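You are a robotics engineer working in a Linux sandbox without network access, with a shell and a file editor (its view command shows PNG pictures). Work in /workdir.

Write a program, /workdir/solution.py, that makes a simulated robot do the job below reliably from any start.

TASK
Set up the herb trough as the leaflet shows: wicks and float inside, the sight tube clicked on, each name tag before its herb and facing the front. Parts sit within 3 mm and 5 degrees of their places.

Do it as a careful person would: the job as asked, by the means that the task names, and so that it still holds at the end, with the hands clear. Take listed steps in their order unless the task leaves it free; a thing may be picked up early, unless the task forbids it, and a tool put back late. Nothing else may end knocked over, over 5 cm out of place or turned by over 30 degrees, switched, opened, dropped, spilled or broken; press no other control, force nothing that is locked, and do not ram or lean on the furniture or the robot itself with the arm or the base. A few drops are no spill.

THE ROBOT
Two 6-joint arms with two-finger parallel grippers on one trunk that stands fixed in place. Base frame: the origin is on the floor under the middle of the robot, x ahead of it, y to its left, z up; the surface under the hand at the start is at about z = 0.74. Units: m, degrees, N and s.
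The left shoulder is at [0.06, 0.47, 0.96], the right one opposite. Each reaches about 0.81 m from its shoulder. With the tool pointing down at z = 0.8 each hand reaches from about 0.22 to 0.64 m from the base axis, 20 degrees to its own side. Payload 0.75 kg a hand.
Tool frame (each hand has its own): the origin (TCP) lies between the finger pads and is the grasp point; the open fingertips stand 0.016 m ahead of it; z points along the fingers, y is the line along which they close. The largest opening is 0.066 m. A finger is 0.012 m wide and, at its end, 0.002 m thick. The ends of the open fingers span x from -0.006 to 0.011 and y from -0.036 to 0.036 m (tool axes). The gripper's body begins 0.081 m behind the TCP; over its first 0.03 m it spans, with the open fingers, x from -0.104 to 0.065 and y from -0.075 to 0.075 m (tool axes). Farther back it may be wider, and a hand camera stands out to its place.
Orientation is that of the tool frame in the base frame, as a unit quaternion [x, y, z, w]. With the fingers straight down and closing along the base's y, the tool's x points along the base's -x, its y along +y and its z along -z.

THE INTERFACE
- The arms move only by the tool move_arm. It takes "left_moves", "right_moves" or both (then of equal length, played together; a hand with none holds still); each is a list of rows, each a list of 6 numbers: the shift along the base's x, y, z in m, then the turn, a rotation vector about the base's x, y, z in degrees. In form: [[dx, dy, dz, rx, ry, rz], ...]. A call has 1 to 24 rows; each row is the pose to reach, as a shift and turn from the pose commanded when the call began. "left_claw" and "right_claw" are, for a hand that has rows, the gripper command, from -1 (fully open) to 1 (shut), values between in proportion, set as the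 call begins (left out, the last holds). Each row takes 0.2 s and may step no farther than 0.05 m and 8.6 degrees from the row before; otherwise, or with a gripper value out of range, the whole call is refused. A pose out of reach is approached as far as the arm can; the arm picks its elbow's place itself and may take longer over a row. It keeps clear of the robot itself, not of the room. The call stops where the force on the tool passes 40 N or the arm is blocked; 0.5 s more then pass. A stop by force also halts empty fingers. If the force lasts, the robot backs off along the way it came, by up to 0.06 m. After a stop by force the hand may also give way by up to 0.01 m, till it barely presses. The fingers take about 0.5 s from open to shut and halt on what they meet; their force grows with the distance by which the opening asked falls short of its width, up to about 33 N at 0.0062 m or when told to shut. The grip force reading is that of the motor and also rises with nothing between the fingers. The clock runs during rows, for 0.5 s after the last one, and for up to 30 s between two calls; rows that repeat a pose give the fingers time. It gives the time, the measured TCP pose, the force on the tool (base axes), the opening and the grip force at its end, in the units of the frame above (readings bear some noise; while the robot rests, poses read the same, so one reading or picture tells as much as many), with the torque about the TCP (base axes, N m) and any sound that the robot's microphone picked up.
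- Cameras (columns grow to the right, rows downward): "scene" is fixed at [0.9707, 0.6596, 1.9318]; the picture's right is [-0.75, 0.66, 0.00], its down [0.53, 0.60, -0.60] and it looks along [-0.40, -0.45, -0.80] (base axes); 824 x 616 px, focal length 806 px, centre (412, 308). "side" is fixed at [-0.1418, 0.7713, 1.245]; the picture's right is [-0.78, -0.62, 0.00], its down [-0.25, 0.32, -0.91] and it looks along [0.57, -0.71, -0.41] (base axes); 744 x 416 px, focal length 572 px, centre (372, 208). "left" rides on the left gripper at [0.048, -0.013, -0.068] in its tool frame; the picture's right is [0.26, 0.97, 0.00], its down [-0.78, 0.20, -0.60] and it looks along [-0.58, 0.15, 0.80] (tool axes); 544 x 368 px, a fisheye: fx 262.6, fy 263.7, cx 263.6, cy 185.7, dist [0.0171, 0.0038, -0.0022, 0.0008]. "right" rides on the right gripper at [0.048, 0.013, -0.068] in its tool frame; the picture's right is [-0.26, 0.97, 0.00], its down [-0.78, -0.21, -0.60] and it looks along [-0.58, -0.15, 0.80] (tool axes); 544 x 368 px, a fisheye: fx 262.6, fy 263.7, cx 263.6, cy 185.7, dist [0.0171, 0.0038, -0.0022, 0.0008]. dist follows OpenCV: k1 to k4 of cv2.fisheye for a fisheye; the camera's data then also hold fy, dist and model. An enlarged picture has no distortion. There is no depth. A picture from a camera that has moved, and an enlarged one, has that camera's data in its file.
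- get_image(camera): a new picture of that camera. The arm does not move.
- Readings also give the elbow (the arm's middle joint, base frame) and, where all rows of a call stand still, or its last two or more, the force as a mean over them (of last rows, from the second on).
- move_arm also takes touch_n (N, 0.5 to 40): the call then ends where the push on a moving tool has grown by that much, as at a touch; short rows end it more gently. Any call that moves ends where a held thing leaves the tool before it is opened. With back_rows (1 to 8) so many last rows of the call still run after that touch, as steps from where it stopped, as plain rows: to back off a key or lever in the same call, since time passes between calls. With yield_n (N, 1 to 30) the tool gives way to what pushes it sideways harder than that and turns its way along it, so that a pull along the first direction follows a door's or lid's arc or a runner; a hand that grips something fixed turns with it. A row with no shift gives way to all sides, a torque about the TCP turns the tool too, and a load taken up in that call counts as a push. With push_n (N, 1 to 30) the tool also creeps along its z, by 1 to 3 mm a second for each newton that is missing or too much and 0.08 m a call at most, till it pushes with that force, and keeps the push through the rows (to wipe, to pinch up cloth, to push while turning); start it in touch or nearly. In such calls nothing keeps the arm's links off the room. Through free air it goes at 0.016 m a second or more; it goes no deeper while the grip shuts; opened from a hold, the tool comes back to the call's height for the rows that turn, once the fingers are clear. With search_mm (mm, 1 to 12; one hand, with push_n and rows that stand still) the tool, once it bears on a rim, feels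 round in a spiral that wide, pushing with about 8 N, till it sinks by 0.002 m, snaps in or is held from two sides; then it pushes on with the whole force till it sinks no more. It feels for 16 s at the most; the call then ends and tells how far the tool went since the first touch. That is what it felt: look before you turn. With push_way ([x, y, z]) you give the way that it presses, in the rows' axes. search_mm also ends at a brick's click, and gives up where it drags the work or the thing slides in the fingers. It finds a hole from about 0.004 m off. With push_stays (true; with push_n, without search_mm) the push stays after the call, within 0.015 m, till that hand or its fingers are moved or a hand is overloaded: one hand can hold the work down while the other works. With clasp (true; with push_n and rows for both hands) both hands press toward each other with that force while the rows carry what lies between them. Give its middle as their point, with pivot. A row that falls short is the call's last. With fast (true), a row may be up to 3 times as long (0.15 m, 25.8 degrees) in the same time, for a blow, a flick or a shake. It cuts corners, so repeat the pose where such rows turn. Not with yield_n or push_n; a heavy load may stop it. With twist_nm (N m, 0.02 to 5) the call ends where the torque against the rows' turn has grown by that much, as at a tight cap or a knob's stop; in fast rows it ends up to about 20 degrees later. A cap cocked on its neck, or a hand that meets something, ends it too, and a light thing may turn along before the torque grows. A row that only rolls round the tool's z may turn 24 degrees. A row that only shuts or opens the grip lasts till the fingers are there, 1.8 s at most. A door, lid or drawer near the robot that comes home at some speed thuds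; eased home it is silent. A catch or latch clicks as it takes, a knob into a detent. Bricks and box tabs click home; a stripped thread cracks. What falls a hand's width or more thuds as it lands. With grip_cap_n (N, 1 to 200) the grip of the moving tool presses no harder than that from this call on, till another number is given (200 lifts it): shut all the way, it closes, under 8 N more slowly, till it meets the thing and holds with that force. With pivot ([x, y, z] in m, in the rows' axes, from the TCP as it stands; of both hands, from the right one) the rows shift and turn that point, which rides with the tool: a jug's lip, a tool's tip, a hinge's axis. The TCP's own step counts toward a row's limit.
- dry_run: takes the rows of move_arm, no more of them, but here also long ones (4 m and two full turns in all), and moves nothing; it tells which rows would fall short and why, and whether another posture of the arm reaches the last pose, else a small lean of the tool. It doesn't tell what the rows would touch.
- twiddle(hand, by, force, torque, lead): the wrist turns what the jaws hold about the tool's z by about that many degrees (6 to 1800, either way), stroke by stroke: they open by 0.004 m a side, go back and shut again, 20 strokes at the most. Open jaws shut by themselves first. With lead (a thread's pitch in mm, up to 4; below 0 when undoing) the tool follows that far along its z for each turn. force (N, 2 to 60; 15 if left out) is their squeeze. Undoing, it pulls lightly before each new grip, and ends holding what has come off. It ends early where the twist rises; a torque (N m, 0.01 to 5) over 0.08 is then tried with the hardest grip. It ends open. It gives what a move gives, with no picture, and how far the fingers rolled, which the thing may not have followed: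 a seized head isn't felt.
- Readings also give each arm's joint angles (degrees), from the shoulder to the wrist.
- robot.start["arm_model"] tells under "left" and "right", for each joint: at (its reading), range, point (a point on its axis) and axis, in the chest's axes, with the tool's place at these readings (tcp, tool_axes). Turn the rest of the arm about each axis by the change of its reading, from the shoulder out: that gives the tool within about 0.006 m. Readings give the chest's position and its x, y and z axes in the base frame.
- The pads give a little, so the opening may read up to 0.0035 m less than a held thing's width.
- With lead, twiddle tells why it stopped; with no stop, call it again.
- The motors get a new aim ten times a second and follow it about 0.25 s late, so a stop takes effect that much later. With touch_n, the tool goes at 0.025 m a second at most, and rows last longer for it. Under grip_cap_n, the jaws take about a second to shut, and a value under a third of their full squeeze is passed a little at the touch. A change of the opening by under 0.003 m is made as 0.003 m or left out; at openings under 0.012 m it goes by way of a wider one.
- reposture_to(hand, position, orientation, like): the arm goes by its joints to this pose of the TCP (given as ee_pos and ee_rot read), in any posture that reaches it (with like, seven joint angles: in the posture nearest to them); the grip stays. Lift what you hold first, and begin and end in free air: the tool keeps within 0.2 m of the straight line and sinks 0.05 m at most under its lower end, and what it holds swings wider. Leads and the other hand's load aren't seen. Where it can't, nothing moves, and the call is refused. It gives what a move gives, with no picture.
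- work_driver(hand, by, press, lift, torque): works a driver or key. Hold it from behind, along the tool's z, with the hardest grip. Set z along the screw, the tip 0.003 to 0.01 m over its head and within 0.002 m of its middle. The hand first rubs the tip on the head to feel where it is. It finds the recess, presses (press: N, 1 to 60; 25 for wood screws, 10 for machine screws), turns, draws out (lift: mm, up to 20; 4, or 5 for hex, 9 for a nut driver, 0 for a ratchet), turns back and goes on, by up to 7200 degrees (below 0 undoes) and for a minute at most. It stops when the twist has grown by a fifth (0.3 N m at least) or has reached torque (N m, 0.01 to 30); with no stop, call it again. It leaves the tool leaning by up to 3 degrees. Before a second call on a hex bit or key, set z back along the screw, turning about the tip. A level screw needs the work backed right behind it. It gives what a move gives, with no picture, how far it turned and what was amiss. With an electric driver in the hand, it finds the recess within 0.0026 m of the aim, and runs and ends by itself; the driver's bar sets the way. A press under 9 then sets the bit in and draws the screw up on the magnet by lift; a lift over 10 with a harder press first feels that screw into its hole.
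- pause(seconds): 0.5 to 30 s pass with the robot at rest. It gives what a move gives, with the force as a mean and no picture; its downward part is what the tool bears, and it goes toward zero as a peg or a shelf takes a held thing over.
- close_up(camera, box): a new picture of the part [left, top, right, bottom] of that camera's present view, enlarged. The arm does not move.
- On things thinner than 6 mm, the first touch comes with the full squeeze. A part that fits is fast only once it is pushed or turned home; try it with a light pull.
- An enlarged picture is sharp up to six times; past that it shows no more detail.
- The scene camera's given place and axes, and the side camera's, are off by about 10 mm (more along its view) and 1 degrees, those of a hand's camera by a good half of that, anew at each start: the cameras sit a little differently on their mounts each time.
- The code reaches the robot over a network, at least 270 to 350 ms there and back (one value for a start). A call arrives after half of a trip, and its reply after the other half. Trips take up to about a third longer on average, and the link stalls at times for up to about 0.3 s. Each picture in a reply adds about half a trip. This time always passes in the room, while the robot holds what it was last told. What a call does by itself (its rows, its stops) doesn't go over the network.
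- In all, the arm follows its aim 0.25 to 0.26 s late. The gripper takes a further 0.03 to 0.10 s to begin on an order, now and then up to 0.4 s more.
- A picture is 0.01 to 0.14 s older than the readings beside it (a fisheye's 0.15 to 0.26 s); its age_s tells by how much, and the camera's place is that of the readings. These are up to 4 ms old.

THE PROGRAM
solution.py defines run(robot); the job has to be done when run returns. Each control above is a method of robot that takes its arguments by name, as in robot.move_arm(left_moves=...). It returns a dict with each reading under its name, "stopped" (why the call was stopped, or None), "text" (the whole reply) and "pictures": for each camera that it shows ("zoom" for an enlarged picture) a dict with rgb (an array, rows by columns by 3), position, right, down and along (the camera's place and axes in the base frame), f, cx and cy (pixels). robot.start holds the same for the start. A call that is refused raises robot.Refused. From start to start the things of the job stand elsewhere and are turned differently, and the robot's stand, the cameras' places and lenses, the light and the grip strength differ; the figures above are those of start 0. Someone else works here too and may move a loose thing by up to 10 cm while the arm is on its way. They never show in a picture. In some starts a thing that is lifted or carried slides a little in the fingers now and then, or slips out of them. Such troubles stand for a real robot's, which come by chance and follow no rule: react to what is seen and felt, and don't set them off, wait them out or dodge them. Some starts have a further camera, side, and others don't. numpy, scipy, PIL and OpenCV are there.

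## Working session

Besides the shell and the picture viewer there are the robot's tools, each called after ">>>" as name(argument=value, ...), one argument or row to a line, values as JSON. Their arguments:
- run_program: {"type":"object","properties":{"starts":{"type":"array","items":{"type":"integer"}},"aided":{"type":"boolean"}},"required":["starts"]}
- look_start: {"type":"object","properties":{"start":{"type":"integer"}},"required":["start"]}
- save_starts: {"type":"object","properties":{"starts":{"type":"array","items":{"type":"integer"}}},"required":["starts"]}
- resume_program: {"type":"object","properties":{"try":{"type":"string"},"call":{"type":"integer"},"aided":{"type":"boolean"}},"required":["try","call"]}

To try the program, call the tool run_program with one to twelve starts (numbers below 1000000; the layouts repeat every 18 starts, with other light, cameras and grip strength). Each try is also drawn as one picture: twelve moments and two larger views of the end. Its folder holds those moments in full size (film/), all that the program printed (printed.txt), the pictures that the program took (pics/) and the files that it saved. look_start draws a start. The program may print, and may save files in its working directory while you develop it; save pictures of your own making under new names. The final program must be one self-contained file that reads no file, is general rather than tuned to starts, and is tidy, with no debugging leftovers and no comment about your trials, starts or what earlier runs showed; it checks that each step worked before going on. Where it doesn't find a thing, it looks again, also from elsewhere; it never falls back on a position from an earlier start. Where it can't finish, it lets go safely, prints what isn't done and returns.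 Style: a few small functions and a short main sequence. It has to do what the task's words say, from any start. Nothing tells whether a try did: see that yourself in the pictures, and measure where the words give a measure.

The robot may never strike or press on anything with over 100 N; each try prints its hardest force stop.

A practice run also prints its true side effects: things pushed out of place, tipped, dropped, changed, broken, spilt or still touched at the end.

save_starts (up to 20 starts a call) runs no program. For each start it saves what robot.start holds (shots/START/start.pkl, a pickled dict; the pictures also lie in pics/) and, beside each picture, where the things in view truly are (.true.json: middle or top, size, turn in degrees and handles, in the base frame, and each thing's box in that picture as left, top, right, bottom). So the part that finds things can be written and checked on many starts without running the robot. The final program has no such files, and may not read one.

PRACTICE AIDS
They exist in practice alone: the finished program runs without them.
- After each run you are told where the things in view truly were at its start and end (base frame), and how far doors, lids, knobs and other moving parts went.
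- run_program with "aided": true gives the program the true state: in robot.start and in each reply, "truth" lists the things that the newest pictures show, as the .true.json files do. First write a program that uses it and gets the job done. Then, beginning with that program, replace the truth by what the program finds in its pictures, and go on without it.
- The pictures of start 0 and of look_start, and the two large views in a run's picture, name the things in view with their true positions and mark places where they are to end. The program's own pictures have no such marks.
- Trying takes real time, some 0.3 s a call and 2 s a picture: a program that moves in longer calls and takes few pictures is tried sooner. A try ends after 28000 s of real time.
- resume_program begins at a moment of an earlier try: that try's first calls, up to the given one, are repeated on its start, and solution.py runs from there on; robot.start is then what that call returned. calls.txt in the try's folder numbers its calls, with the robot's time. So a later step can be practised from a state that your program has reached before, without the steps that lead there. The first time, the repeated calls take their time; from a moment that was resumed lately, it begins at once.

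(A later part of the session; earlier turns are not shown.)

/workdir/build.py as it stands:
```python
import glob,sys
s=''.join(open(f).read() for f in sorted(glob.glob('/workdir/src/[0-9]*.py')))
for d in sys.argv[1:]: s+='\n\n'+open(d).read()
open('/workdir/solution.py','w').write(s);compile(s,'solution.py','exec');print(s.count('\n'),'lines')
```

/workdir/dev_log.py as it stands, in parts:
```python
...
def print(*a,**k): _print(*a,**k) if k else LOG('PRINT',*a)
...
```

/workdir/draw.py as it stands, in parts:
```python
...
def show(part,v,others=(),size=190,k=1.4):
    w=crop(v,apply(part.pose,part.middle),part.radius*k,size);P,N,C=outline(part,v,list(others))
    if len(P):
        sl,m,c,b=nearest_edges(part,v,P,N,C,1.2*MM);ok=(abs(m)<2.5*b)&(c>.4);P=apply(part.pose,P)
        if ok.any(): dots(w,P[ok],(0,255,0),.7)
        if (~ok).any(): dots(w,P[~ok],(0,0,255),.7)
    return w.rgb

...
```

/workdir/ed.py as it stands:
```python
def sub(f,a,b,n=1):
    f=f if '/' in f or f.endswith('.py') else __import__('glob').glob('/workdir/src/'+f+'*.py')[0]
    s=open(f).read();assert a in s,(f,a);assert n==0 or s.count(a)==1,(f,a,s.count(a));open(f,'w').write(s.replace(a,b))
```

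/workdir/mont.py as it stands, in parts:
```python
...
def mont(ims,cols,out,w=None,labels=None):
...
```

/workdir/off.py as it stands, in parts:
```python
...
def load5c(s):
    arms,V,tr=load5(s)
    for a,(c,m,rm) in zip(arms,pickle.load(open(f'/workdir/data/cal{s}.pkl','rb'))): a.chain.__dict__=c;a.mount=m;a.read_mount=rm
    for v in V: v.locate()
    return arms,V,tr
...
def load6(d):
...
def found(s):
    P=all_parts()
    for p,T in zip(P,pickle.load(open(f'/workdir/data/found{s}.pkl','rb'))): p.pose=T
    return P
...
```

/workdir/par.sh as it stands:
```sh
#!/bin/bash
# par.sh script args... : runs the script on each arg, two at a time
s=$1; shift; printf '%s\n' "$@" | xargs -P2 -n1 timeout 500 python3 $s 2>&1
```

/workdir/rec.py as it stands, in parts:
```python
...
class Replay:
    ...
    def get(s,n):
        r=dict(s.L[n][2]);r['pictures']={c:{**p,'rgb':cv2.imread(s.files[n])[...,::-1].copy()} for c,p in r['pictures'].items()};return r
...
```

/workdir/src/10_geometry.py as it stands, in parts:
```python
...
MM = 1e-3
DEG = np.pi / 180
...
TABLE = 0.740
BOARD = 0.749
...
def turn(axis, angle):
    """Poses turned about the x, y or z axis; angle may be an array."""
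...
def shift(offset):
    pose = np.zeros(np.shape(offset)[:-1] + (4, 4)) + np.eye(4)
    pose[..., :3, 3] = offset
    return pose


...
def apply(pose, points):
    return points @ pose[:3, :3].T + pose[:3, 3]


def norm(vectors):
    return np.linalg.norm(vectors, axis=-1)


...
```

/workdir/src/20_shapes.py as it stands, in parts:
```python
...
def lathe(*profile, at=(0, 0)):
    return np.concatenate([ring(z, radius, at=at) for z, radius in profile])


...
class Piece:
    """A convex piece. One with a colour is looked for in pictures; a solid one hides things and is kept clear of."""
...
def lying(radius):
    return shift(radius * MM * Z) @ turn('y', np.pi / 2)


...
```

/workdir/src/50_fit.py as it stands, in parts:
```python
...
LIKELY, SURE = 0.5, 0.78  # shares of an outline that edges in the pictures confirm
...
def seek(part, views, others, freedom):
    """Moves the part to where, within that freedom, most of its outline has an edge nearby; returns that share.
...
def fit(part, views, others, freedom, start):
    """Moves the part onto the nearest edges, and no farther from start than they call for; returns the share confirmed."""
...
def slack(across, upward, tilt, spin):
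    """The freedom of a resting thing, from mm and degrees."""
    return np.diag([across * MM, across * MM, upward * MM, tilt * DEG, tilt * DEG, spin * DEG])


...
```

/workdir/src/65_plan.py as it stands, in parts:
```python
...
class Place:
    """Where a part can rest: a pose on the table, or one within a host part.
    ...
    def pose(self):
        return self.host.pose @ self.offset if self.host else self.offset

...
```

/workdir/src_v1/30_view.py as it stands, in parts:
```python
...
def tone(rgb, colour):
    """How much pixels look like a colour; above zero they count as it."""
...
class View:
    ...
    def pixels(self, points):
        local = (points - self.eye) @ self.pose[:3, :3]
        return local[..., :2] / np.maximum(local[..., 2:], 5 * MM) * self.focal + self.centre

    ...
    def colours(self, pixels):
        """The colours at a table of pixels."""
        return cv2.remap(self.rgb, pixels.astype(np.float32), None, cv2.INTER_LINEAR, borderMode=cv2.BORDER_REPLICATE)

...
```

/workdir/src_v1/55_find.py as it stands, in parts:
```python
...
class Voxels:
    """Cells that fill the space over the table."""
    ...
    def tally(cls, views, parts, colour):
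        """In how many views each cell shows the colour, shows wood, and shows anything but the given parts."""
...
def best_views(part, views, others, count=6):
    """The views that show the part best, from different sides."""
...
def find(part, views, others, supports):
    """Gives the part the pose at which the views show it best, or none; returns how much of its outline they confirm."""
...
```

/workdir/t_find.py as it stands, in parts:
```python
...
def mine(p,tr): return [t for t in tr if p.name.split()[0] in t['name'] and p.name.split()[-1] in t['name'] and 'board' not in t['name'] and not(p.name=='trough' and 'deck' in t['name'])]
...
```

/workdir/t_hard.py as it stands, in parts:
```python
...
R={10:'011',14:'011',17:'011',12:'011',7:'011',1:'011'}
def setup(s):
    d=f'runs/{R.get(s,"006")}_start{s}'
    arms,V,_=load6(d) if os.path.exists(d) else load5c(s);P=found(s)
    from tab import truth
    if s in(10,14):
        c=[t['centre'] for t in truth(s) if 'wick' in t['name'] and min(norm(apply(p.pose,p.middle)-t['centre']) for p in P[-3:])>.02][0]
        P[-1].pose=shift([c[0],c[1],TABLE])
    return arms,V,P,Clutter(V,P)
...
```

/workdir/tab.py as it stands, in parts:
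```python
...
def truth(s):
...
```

View /workdir/v/bare.png

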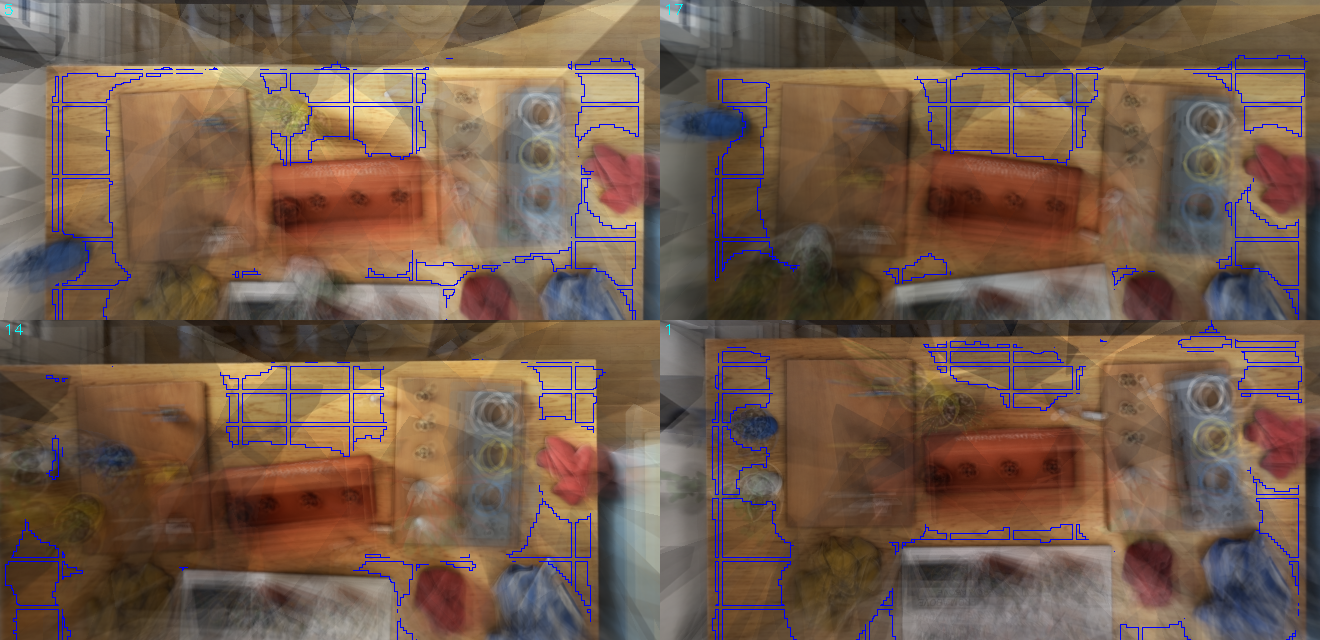

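```bash
cd /workdir && python3 - <<'E'
from ed import sub
sub('60','''        bare = ndimage.distance_transform_edt((table > board) & (table > 0.1)) * self.CELL > 0.03
        self.bare_spots = spots[bare.ravel()]
''','''        bare = spots[ndimage.distance_transform_edt((table > board) & (table > 0.1)).ravel() * self.CELL > 0.03]
        edges = ConvexHull(bare[:, :2]).equations
        self.bare_spots = bare[(bare[:, :2] @ edges[:, :2].T + edges[:, 2]).max(1) < -0.05]
''')
E
cat > t_w.py <<'E'
from t_hard import *
ims=[];lab=[]
for s in (10,14):
    arms,V,P,C=setup(s);p=P[-1];O=P[:-1];print(s,C.bare_spots[abs(C.bare_spots[:,1])<.1].min(0))
    B=best_views(p,V,O,8);print(seek(p,B[:6],O,slack(10,0,0,0)),fit(p,B[:6],O,slack(5,4,.5,6),p.pose),p.pose[:3,3])
    for v in B:
        ims.append(show(p,v,O,170,1.8));c=v.colours(v.pixels(apply(p.pose,np.array([[0,0,.025],[0,0,.04]])))[None])[0];lab.append('%.2f %.2f'%tuple(tone(c,'white')));print(c.tolist(),tone(c,'wood'),end='; ')
    ims+=[0*ims[0]]*(8-len(B));lab+=['']*(8-len(B));print()
    cnt=Voxels.tally(V,O,'white');i=np.rint((p.pose[:3,3]-Voxels.ORIGIN)/Voxels.CELL).astype(int);print(cnt[:,i[0],i[1],:8])
mont(ims,8,'v/a.png',None,lab)
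E
python3 t_w.py
```

```text
10 [ 0.29 -0.1   0.74]
0.3386827564239502 0.4810126582278481 [0.58 0.05 0.74]
[[110, 92, 78], [172, 167, 156]] [-0.09 -0.18]; [[62, 40, 24], [194, 192, 174]] [ 0.05 -0.15]; [[166, 148, 129], [190, 185, 173]] [-0.11 -0.18]; [[81, 55, 36], [194, 191, 173]] [ 0.03 -0.15]; [[152, 129, 111], [178, 171, 159]] [-0.1  -0.17]; 
[[2 2 2 2 3 5 7 7]
 [3 2 2 2 2 0 0 0]
 [6 5 5 5 5 5 7 7]]
14 [ 0.29 -0.1   0.74]
0.4190296668272752 0.7066115702479339 [0.6  0.   0.74]
[[58, 41, 28], [205, 195, 175]] [ 0.03 -0.14]; [[126, 97, 72], [200, 191, 167]] [ 0.03 -0.11]; [[70, 51, 36], [191, 181, 160]] [ 0.03 -0.12]; [[165, 140, 112], [206, 197, 172]] [-0.03 -0.11]; [[94, 71, 54], [200, 189, 164]] [-0.  -0.1]; [[55, 36, 23], [188, 174, 149]] [ 0.01 -0.09]; [[90, 69, 53], [210, 199, 178]] [-0.01 -0.13]; [[71, 50, 34], [181, 171, 152]] [ 0.03 -0.13]; 
[[ 1  1  1  2  3  6  7  9]
 [ 4  4  4  2  2  0  0  3]
 [ 6  5  6  7  7  6  7 10]]
```

View /workdir/v/a.png

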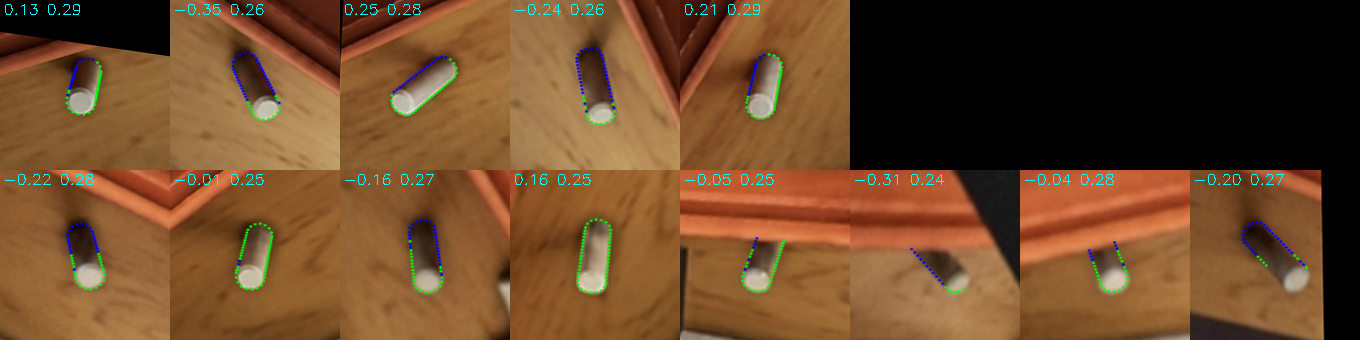

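```bash
cd /workdir && python3 - <<'E'
from ed import sub
sub('50','''    offsets = offsets[4:-4]
''','''    light = tone(rgb, 'light')  # white things have no colour of their own in the shade
    shaded = np.clip((light[:, 8:] - light[:, :-8]) / 0.12, 0, 1) * np.clip((4.6 - light[:, :-8]) / 0.2, 0, 0.8)
    agreement = np.maximum(agreement, shaded * (colours == 'white')[:, None])
    offsets = offsets[4:-4]
''')
E
python3 t_w.py | grep -v '^ \?\[\['; ./par.sh t_find.py runs/011_start10 runs/011_start14 runs/011_start17 runs/011_start12 5 runs/011_start7 runs/011_start1 0 2 3 4 6 8 16
```

```text
10 [ 0.29 -0.1   0.74]
0.6315693740844727 0.8438818565400844 [0.58 0.05 0.74]
 [3 2 2 2 2 0 0 0]
 [6 5 5 5 5 5 7 7]]
14 [ 0.29 -0.1   0.74]
0.609796398288601 0.9462809917355371 [0.6  0.   0.74]
 [ 4  4  4  2  2  0  0  3]
 [ 6  5  6  7  7  6  7 10]]
10 t 14 raw 5 res 1.2 trh:1:88/0 dek:0:95/19 bat:0:96/28 cht:0:94/25 sat:0:95/17 bag:0:99/46 chg:0:98/46 sag:0:95/17 flt:0:96/23 sie:0:96/44 wik:0:97/13 wik:0:96/13 wik:1:84/14
14 t 15 raw 7 res 1.0 trh:1:81/37 dek:0:96/0 bat:0:85/35 cht:0:93/36 sat:0:87/24 bag:1:99/25 chg:0:98/27 sag:1:91/28 flt:0:95/22 sie:0:97/47 wik:0:98/40 wik:5:93/47 wik:12:87/47
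17 t 16 raw 4 res 2.0 trh:0:85/0 dek:1:97/0 bat:0:95/31 cht:2:88/24 sat:12:85/53 bag:2:99/24 chg:0:98/40 sag:1:92/0 flt:0:93/19 sie:0:89/43 wik:0:94/19 wik:0:93/19 wik:11:87/37
12 t 15 raw 7 res 1.6 trh:2:89/0 dek:1:96/11 bat:0:96/36 cht:10:81/32 sat:0:85/28 bag:1:99/55 chg:0:99/38 sag:0:95/0 flt:0:96/24 sie:0:94/47 wik:2:98/0 wik:1:96/21 wik:0:94/21
7 t 16 raw 14 res 1.7 trh:0:87/0 dek:1:96/27 bat:0:92/29 cht:10:78/39 sat:0:80/23 bag:1:99/41 chg:0:98/39 sag:0:93/37 flt:0:95/24 sie:0:96/54 wik:1:98/0 wik:0:97/13 wik:0:93/20
5 t 19 raw 6 res 1.3 trh:0:87/0 dek:1:97/27 basil pot MISSING[26,28,35,17,42,9,26,16,9,22,20,13,22,15,47*,36,28*,27,28,32,24,30,37,20,27,32,31,21,35] cht:0:95/27 sat:14:88/57 bag:1:98/54 chg:0:99/38 sag:0:97/27 flt:0:93/23 sie:0:93/53 wik:0:95/0 wik:1:95/21 wik:0:91/21
0 t 18 raw 3 res 1.3 trh:1:89/0 dek:1:98/26 bat:0:98/56 cht:0:93/24 sat:0:86/26 bag:1:99/56 chg:1:96/27 sag:0:93/10 flt:0:94/23 sie:0:93/41 wik:0:97/0 wik:0:91/36 wik:28:81/81
1 t 19 raw 8 res 1.1 trh:1:84/35 dek:1:95/28 bat:0:95/38 cht:0:93/23 sat:0:93/28 bag:0:99/28 chg:0:97/29 sag:0:97/10 flt:9:92/27 sie:0:93/51 wik:1:98/46 wik:0:95/46 wik:13:87/53
3 t 16 raw 4 res 0.9 trh:0:86/0 dek:1:97/38 bat:0:94/62 cht:0:97/29 sat:0:89/9 bag:0:99/54 chg:0:98/44 sag:0:97/28 flt:0:97/34 sie:0:95/48 wik:1:95/0 wik:1:94/39 wik:0:93/50
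2 t 17 raw 5 res 1.1 trh:0:81/0 dek:1:96/21 bat:0:92/27 cht:0:92/20 sat:0:84/24 bag:1:98/54 chg:1:97/25 sag:0:96/0 flt:2:92/18 sie:0:94/46 wik:1:98/17 wik:0:93/20 wik:12:92/49
6 t 15 raw 7 res 0.9 trh:2:90/0 dek:1:97/28 bat:0:92/62 cht:0:95/23 sat:0:89/18 bag:0:99/38 chg:0:97/28 sag:0:92/10 flt:0:96/20 sie:0:92/45 wik:1:97/0 wik:0:94/44 wik:0:82/44
4 t 15 raw 11 res 1.2 trh:0:89/41 dek:1:95/29 bat:0:98/36 cht:0:91/26 sat:0:91/29 bag:1:99/22 chg:0:96/47 sag:1:94/34 flt:0:95/28 sie:0:96/48 wik:0:98/0 wik:1:96/12 wik:0:94/47
8 t 16 raw 7 res 0.9 trh:0:90/29 dek:1:97/28 bat:0:96/32 cht:0:96/29 sat:0:89/27 bag:0:99/50 chg:0:95/60 sag:8:97/18 flt:0:97/28 sie:0:96/58 wik:0:96/0 wik:1:95/32 wik:0:92/39
16 t 18 raw 9 res 5.7 trh:1:80/28 dek:1:96/29 bat:15:78/39 cht:0:97/75 sat:0:90/27 bag:0:97/28 chg:0:98/37 sag:0:95/92 flt:0:97/26 sie:0:94/58 wik:0:99/0 wik:0:92/44 wik:0:92/54
```

```bash
cd /workdir && cat > t_c.py <<'E'
import off
from t_hard import *
from t_find import mine
from tab import truth
ims=[];lab=[]
for arg in sys.argv[1:]:
    s,k=map(int,arg.split(':'));d=f'runs/{R.get(s,"006")}_start{s}';arms,V,_=load6(d) if os.path.exists(d) else load5c(s);V=[v for v in V if v.focal<400];P=found(s);p=P[k];O=[o for o in P[:k] if o.pose is not None];L=[]
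    off.DEBUG=lambda _,p,sh:L.append((sh,p.pose));find(p,V,O,[TABLE,BOARD+.001])
    near=lambda T:min(norm(apply(T,p.middle)-t['centre']) for t in mine(p,truth(s)))
    for sh,T in [max(L,key=lambda l:l[0])]+[l for l in L if near(l[1])<.03 and l[0]<max(x[0] for x in L)][:2]:
        p.pose=T;B=best_views(p,V,O);print(arg,'%.2f'%sh,T[:3,3],T[:3,2],'%.0f'%(near(T)/MM),len(B));ims+=[show(p,v,O,170,1.3) for v in B]+[np.zeros((170,170,3),np.uint8)]*(6-len(B))
mont(ims,6,'v/a.png')
E
python3 t_c.py 5:2 0:12 16:2
```

```text
5:2 0.48 [ 0.67 -0.12  0.77] [0.5  0.87 0.06] 7 6
5:2 0.29 [ 0.7  -0.13  0.77] [-0.38  0.93  0.02] 16 6
0:12 0.81 [0.6  0.32 0.76] [-0.97  0.2  -0.11] 146 0
0:12 0.76 [0.55 0.18 0.75] [0. 0. 1.] 2 6
16:2 0.78 [ 0.44 -0.18  0.77] [-0.1   0.99 -0.02] 3 6
```

View /workdir/v/a.png

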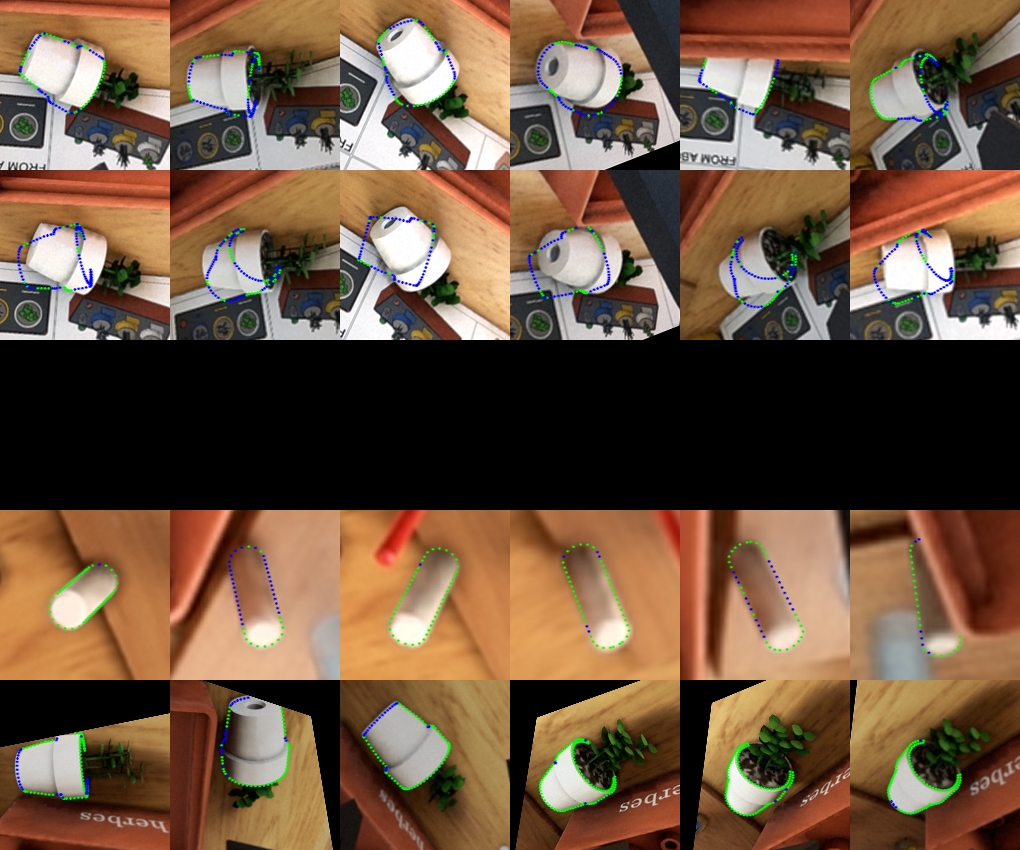

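```bash
cd /workdir && python3 - <<'E'
from ed import sub
sub('50','''    light = tone(rgb, 'light')  # white things have no colour of their own in the shade
    shaded = np.clip((light[:, 8:] - light[:, :-8]) / 0.12, 0, 1) * np.clip((4.6 - light[:, :-8]) / 0.2, 0, 0.8)
    agreement = np.maximum(agreement, shaded * (colours == 'white')[:, None])
''','''    light = tone(rgb, 'light')  # in the shade, pale things take on the colour of what is round them
    shaded = np.clip((light[:, 8:] - light[:, :-8]) / 0.12, 0, 1) * np.clip((5 - light[:, :-8]) / 0.2, 0, 0.8)
    agreement = np.maximum(agreement, shaded * (colours == 'pale')[:, None])
''')
sub('30',"    }[colour]()","    }[colour.replace('pale', 'white')]()")
sub('20',"Piece('white', lathe((0, 4.5)","Piece('pale', lathe((0, 4.5)")
sub('20',"Piece('white', lathe((0, 11.5)","Piece('pale', lathe((0, 11.5)")
sub('55','''            if share > 0.3:
                share = fit(part, chosen, others, slack(5, 4, 0.5 if part.upright else 8, 6), part.pose)
                share *= 1 if part.upright else 0.93
''','''            freedom = slack(5, 4, 0.5 if part.upright else 8, 6)
            if share > 0.27:
                share = fit(part, chosen, others, freedom, part.pose)
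            if 0.4 < share < SURE:
                seek(part, chosen, others, freedom)
                share = fit(part, chosen, others, freedom, part.pose)
            share *= 1 if part.upright else 0.93
''')
sub('20','stances = [np.eye(4), lying(29)]','stances = [np.eye(4), lying(31) @ turn(\'y\', 3 * DEG)]')
sub('65','''        poses = shift(clutter.bare_spots - apply(stance, part.middle) * [1, 1, 0]) @ stance
''','''        stance = shift(-np.r_[apply(stance, part.middle)[:2], apply(stance, part.skin)[:, 2].min()]) @ stance
        poses = shift(clutter.bare_spots) @ stance
''')
sub('65','''        spots = poses[free & (poses[:, 0, 3] > 0.24) & (poses[:, 0, 3] < 0.7), :3, 3]
''','''        spots = clutter.bare_spots[free & (clutter.bare_spots[:, 0] < 0.7)]
''')
sub('65','Place(shift(spot - stance[:3, 3]) @ stance)','Place(shift(spot) @ stance)')
E
./par.sh t_find.py runs/011_start10 runs/011_start14 runs/011_start17 runs/011_start12 5 runs/011_start7 runs/011_start1 0 2 3 4 6 8 16; python3 t_c.py 7:3 17:4 5:2
```

```text
10 t 17 raw 5 res 1.1 trh:1:88/0 dek:0:95/19 bat:0:96/22 cht:0:94/25 sat:0:95/17 bag:0:99/44 chg:0:98/43 sag:0:95/17 flt:0:97/24 sie:0:96/42 wik:0:97/13 wik:0:96/13 wik:1:85/14
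14 t 19 raw 7 res 1.1 trh:1:81/37 dek:0:96/0 bat:0:81/25 cht:0:93/36 sat:0:87/24 bag:1:99/14 chg:0:98/37 sag:1:91/31 flt:0:95/23 sie:0:97/46 wik:0:97/40 wik:5:94/48 wik:12:87/48
17 t 19 raw 4 res 2.1 trh:0:85/0 dek:1:97/0 bat:0:95/20 cht:2:88/24 sat:12:85/38 bag:2:99/22 chg:0:98/40 sag:1:92/0 flt:0:94/20 sie:0:89/45 wik:0:94/19 wik:0:93/19 wik:11:87/42
12 t 17 raw 7 res 1.4 trh:2:89/0 dek:1:96/11 bat:0:97/25 cht:11:80/33 sat:0:85/31 bag:1:99/50 chg:0:99/38 sag:0:95/0 flt:0:96/31 sie:0:94/48 wik:2:98/0 wik:0:94/21 wik:0:94/22
7 t 17 raw 14 res 1.6 trh:0:87/0 dek:1:97/25 bat:0:92/23 cht:8:78/37 sat:0:80/23 bag:1:99/25 chg:0:98/39 sag:0:93/37 flt:0:95/24 sie:0:96/55 wik:0:98/0 wik:0:98/13 wik:0:95/20
5 t 19 raw 6 res 1.3 trh:0:87/0 dek:1:97/25 bat:14:72/40 cht:0:95/31 sat:15:87/39 bag:1:98/49 chg:0:99/38 sag:0:97/32 flt:0:94/24 sie:0:93/55 wik:0:95/0 wik:1:95/21 wik:0:91/21
0 t 17 raw 3 res 1.3 trh:1:89/0 dek:1:98/25 bat:0:97/26 cht:0:93/24 sat:0:86/26 bag:1:99/57 chg:1:96/36 sag:0:93/10 flt:0:96/24 sie:0:93/43 wik:0:97/0 wik:0:94/46 wik:0:88/46
1 t 18 raw 8 res 1.1 trh:1:84/35 dek:1:95/27 bat:0:94/24 cht:0:93/23 sat:0:93/33 bag:0:99/24 chg:0:97/33 sag:0:97/10 flt:9:94/26 sie:0:93/54 wik:1:98/52 wik:0:95/52 wik:13:87/56
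2 t 18 raw 5 res 1.1 trh:0:81/0 dek:1:96/18 bat:0:92/19 cht:0:92/20 sat:0:84/24 bag:1:98/45 chg:1:97/25 sag:0:96/0 flt:2:92/18 sie:0:94/48 wik:1:98/17 wik:0:93/20 wik:12:92/55
3 t 17 raw 4 res 0.9 trh:0:86/0 dek:1:97/37 bat:0:93/24 cht:0:97/35 sat:0:89/9 bag:0:99/45 chg:0:98/43 sag:0:97/30 flt:0:97/33 sie:0:95/45 wik:0:95/0 wik:0:95/44 wik:0:94/52
4 t 18 raw 11 res 1.2 trh:0:89/44 dek:1:96/29 bat:0:97/26 cht:0:91/26 sat:0:91/32 bag:1:99/17 chg:0:96/58 sag:1:94/34 flt:0:95/31 sie:0:96/49 wik:0:98/0 wik:1:96/12 wik:0:93/46
6 t 18 raw 7 res 0.9 trh:2:90/0 dek:1:98/26 bat:0:92/25 cht:0:95/23 sat:0:89/18 bag:0:99/34 chg:0:97/35 sag:0:92/10 flt:0:96/21 sie:0:92/50 wik:1:97/0 wik:0:94/43 wik:0:82/43
8 t 17 raw 7 res 0.9 trh:0:90/29 dek:1:97/27 bat:0:94/23 cht:0:96/36 sat:0:89/27 bag:0:99/52 chg:0:95/60 sag:8:97/18 flt:0:97/30 sie:0:96/61 wik:0:97/0 wik:1:95/33 wik:0:93/39
16 t 20 raw 9 res 5.7 trh:1:80/28 dek:1:96/28 bat:15:76/33 cht:0:97/93 sat:0:90/30 bag:0:97/24 chg:0:98/37 sag:0:95/92 flt:0:97/36 sie:0:94/57 wik:0:98/0 wik:0:92/48 wik:0:92/54
7:3 0.79 [ 0.47 -0.56  0.77] [-0.13 -0.99 -0.01] 14 5
17:4 0.85 [ 0.41 -0.52  0.77] [ 0.01 -1.   -0.02] 3 6
5:2 0.73 [ 0.67 -0.12  0.77] [ 0.36  0.93 -0.06] 3 6
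5:2 0.25 [ 0.64 -0.08  0.78] [ 0.98 -0.2  -0.05] 27 6
5:2 0.28 [ 0.7  -0.13  0.78] [-0.36  0.93 -0.05] 23 6
```

View /workdir/v/a.png

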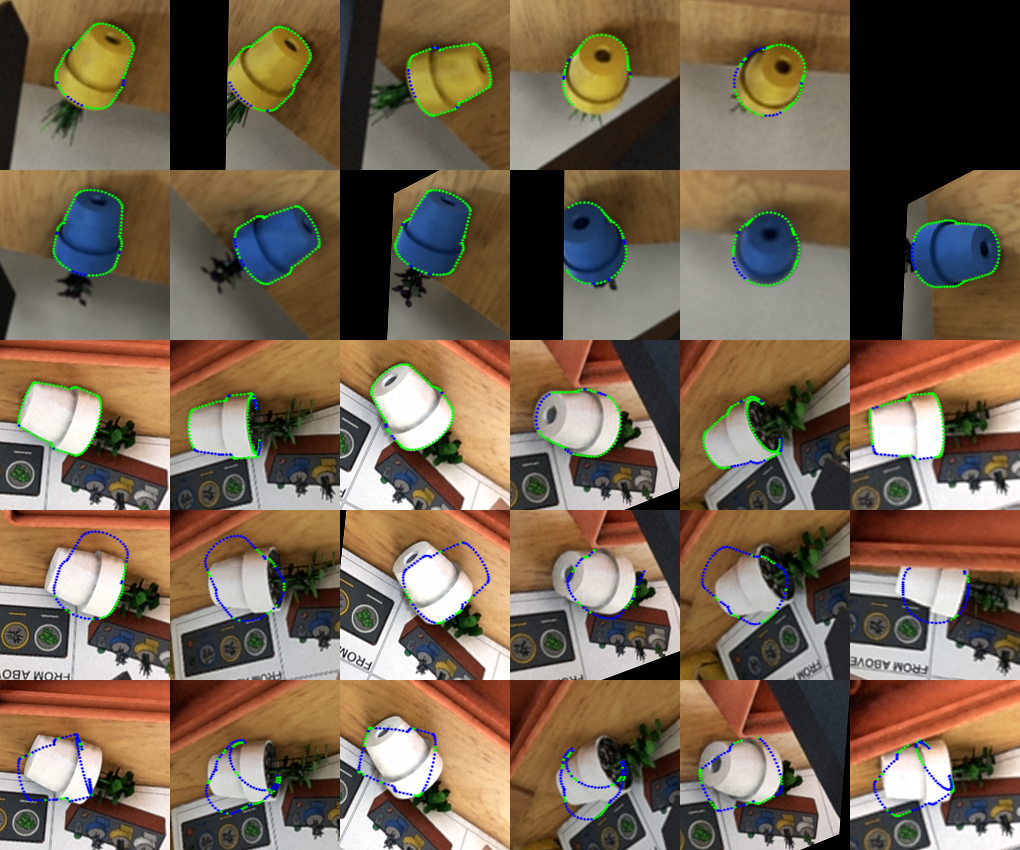

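```bash
cd /workdir && python3 - <<'E'
from ed import sub
sub('20','lying(31) @ turn(\'y\', 3 * DEG)]','lying(29.5)]')
sub('65','''shift(-np.r_[apply(stance, part.middle)[:2], apply(stance, part.skin)[:, 2].min()]) @ stance''','''shift(apply(stance, part.middle) * [-1, -1, 0]) @ stance''')
E
python3 build.py dev_log.py && ./par.sh fake.py 5 runs/011_start14 6 runs/011_start12 && grep -h "plan\|room\|PRINT\|CRASH" /tmp/fake_5/log.txt /tmp/fake_14/log.txt | cut -c1-190 | sed -n '9,60p'
```

```text
1716 lines
{'The herb trough is set up.': 1}
{'The herb trough is set up.': 1}
{'The herb trough is set up.': 1}
{'The herb trough is set up.': 1}
#245 443s plan basil pot inf cpu 42
#245 443s room [inf, inf, inf, 9.5] 0.075 ['chives pot']
#245 443s plan chives pot 1.0 r w58 l-9/e71>l-9/e124 [0.36, -0.54, 0.74] cpu 61
#266 473s plan basil pot inf cpu 67
#266 473s room [inf, inf, inf, 9.5] 0.075 []
#266 473s plan deck 1.8 l w51 l29/e54>l29/e77 [0.463, -0.006, 0.799] cpu 85
#286 518s plan basil pot 6.1 r w48 l43/e48>l40/e72 [0.33, 0.093, 0.77] l w58 l-49/e126>l40/e88 [0.472, 0.094, 0.778] cpu 92
#286 518s room [6.1] 0 []
#307 549s plan basil pot 1.9 l w58 l-49/e126>l40/e88 [0.472, 0.094, 0.778] cpu 97
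#334 593s plan chives pot 1.3 r w58 l29/e113>l30/e63 [0.476, 0.014, 0.778] cpu 97
#362 640s plan sage pot 4.7 r w58 l-30/e60>l-31/e114 [0.376, -0.211, 0.77] r w58 l-49/e81>l39/e60 [0.48, -0.065, 0.778] cpu 106
#362 640s room [4.7] 0 []
#383 672s plan sage pot 2.0 r w58 l-49/e81>l39/e60 [0.48, -0.065, 0.778] cpu 115
#412 717s plan basil tag 3.2 r w44 l19/e71>l20/e53 [0.422, 0.012, 0.8] l w44 l-10/e52>l-10/e79 [0.418, 0.092, 0.8] cpu 116
#437 753s plan basil tag 1.5 l w44 l-10/e52>l-10/e79 [0.418, 0.092, 0.8] cpu 116
#463 793s plan chives tag 1.6 r w44 l20/e101>l20/e53 [0.422, 0.012, 0.8] cpu 117
#486 829s plan sage tag 1.5 r w44 l4/e113>l5/e65 [0.426, -0.068, 0.8] cpu 117
#516 877s PRINT The herb trough is set up.
#517 881s PRINT 5 calls 517 sim 881 cpu 118
#54 149s plan wick 1.0 r w12 l4/e56>l5/e63 [0.522, -0.159, 0.746] cpu 30
#77 187s plan wick inf cpu 32
#77 187s room [inf, 4.1, 4.5, 6.2] 0.03 []
#77 187s plan trough 1.0 r w9 l0/e68>l0/e76 [0.473, -0.101, 0.74] cpu 35
#94 222s plan wick 3.6 l w12 l44/e46>l45/e55 [0.484, -0.08, 0.745] cpu 37
#94 222s room [3.6, 3.6, 4.0] 0.03 []
#117 252s plan wick inf cpu 40
#117 252s room [4.8, 5.2, 5.9] 0 ['float', 'sight tube']
#117 252s plan float 1.0 l w4 l0/e61>l0/e78 [0.354, 0.066, 0.74] cpu 43
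#140 287s plan wick inf cpu 44
#140 287s room [4.8, 5.2, 5.9] 0 ['sight tube']
#140 287s plan sight tube 1.0 l w22 l10/e52>l10/e138 [0.3, 0.456, 0.74] cpu 47
#159 313s plan wick 4.8 l w12 l-30/e50>l59/e112 [0.294, 0.066, 0.74] r w12 l20/e73>l20/e53 [0.477, 0.0, 0.745] cpu 48
#159 313s room [4.8, 5.2, 5.9] 0 []
#182 353s plan wick 1.2 r w12 l19/e73>l20/e53 [0.477, 0.0, 0.745] cpu 52
#205 393s plan float 1.1 r w4 l14/e53>l14/e67 [0.506, -0.216, 0.746] cpu 53
#236 444s plan deck 5.1 l w31 l45/e91>l45/e37 [0.472, -0.101, 0.798] cpu 53
#236 444s room [5.1, 3.3, 3.6] 0.03 []
#236 444s plan trough 1.0 r w9 l0/e76>l0/e83 [0.442, -0.101, 0.74] cpu 53
#255 485s plan deck 2.8 l w31 l45/e91>l45/e46 [0.442, -0.101, 0.798] cpu 54
#283 526s plan sight tube 2.0 l w22 l0/e143>l0/e68 [0.294, -0.006, 0.74] r w22 l0/e72>l0/e80 [0.476, -0.217, 0.814] cpu 54
#304 558s plan sight tube 1.0 r w22 l0/e72>l0/e80 [0.476, -0.217, 0.814] cpu 55
#328 599s plan basil pot 1.1 r w58 l14/e108>l14/e54 [0.447, -0.001, 0.777] cpu 55
#356 641s plan chives pot 1.0 r w58 l0/e86>l0/e55 [0.454, -0.08, 0.777] cpu 57
#385 684s plan sage pot 1.0 r w58 l0/e114>l0/e75 [0.462, -0.16, 0.778] cpu 59
#414 724s plan basil tag 1.5 r w44 l4/e81>l5/e52 [0.393, -0.006, 0.8] cpu 61
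#439 760s plan chives tag 1.5 r w44 l4/e110>l5/e77 [0.401, -0.085, 0.8] cpu 62
#463 793s plan sage tag 1.5 r w44 l5/e133>l5/e93 [0.408, -0.165, 0.801] cpu 63
#493 840s PRINT The herb trough is set up.
#494 845s PRINT runs/011_start14 calls 494 sim 845 cpu 64
```

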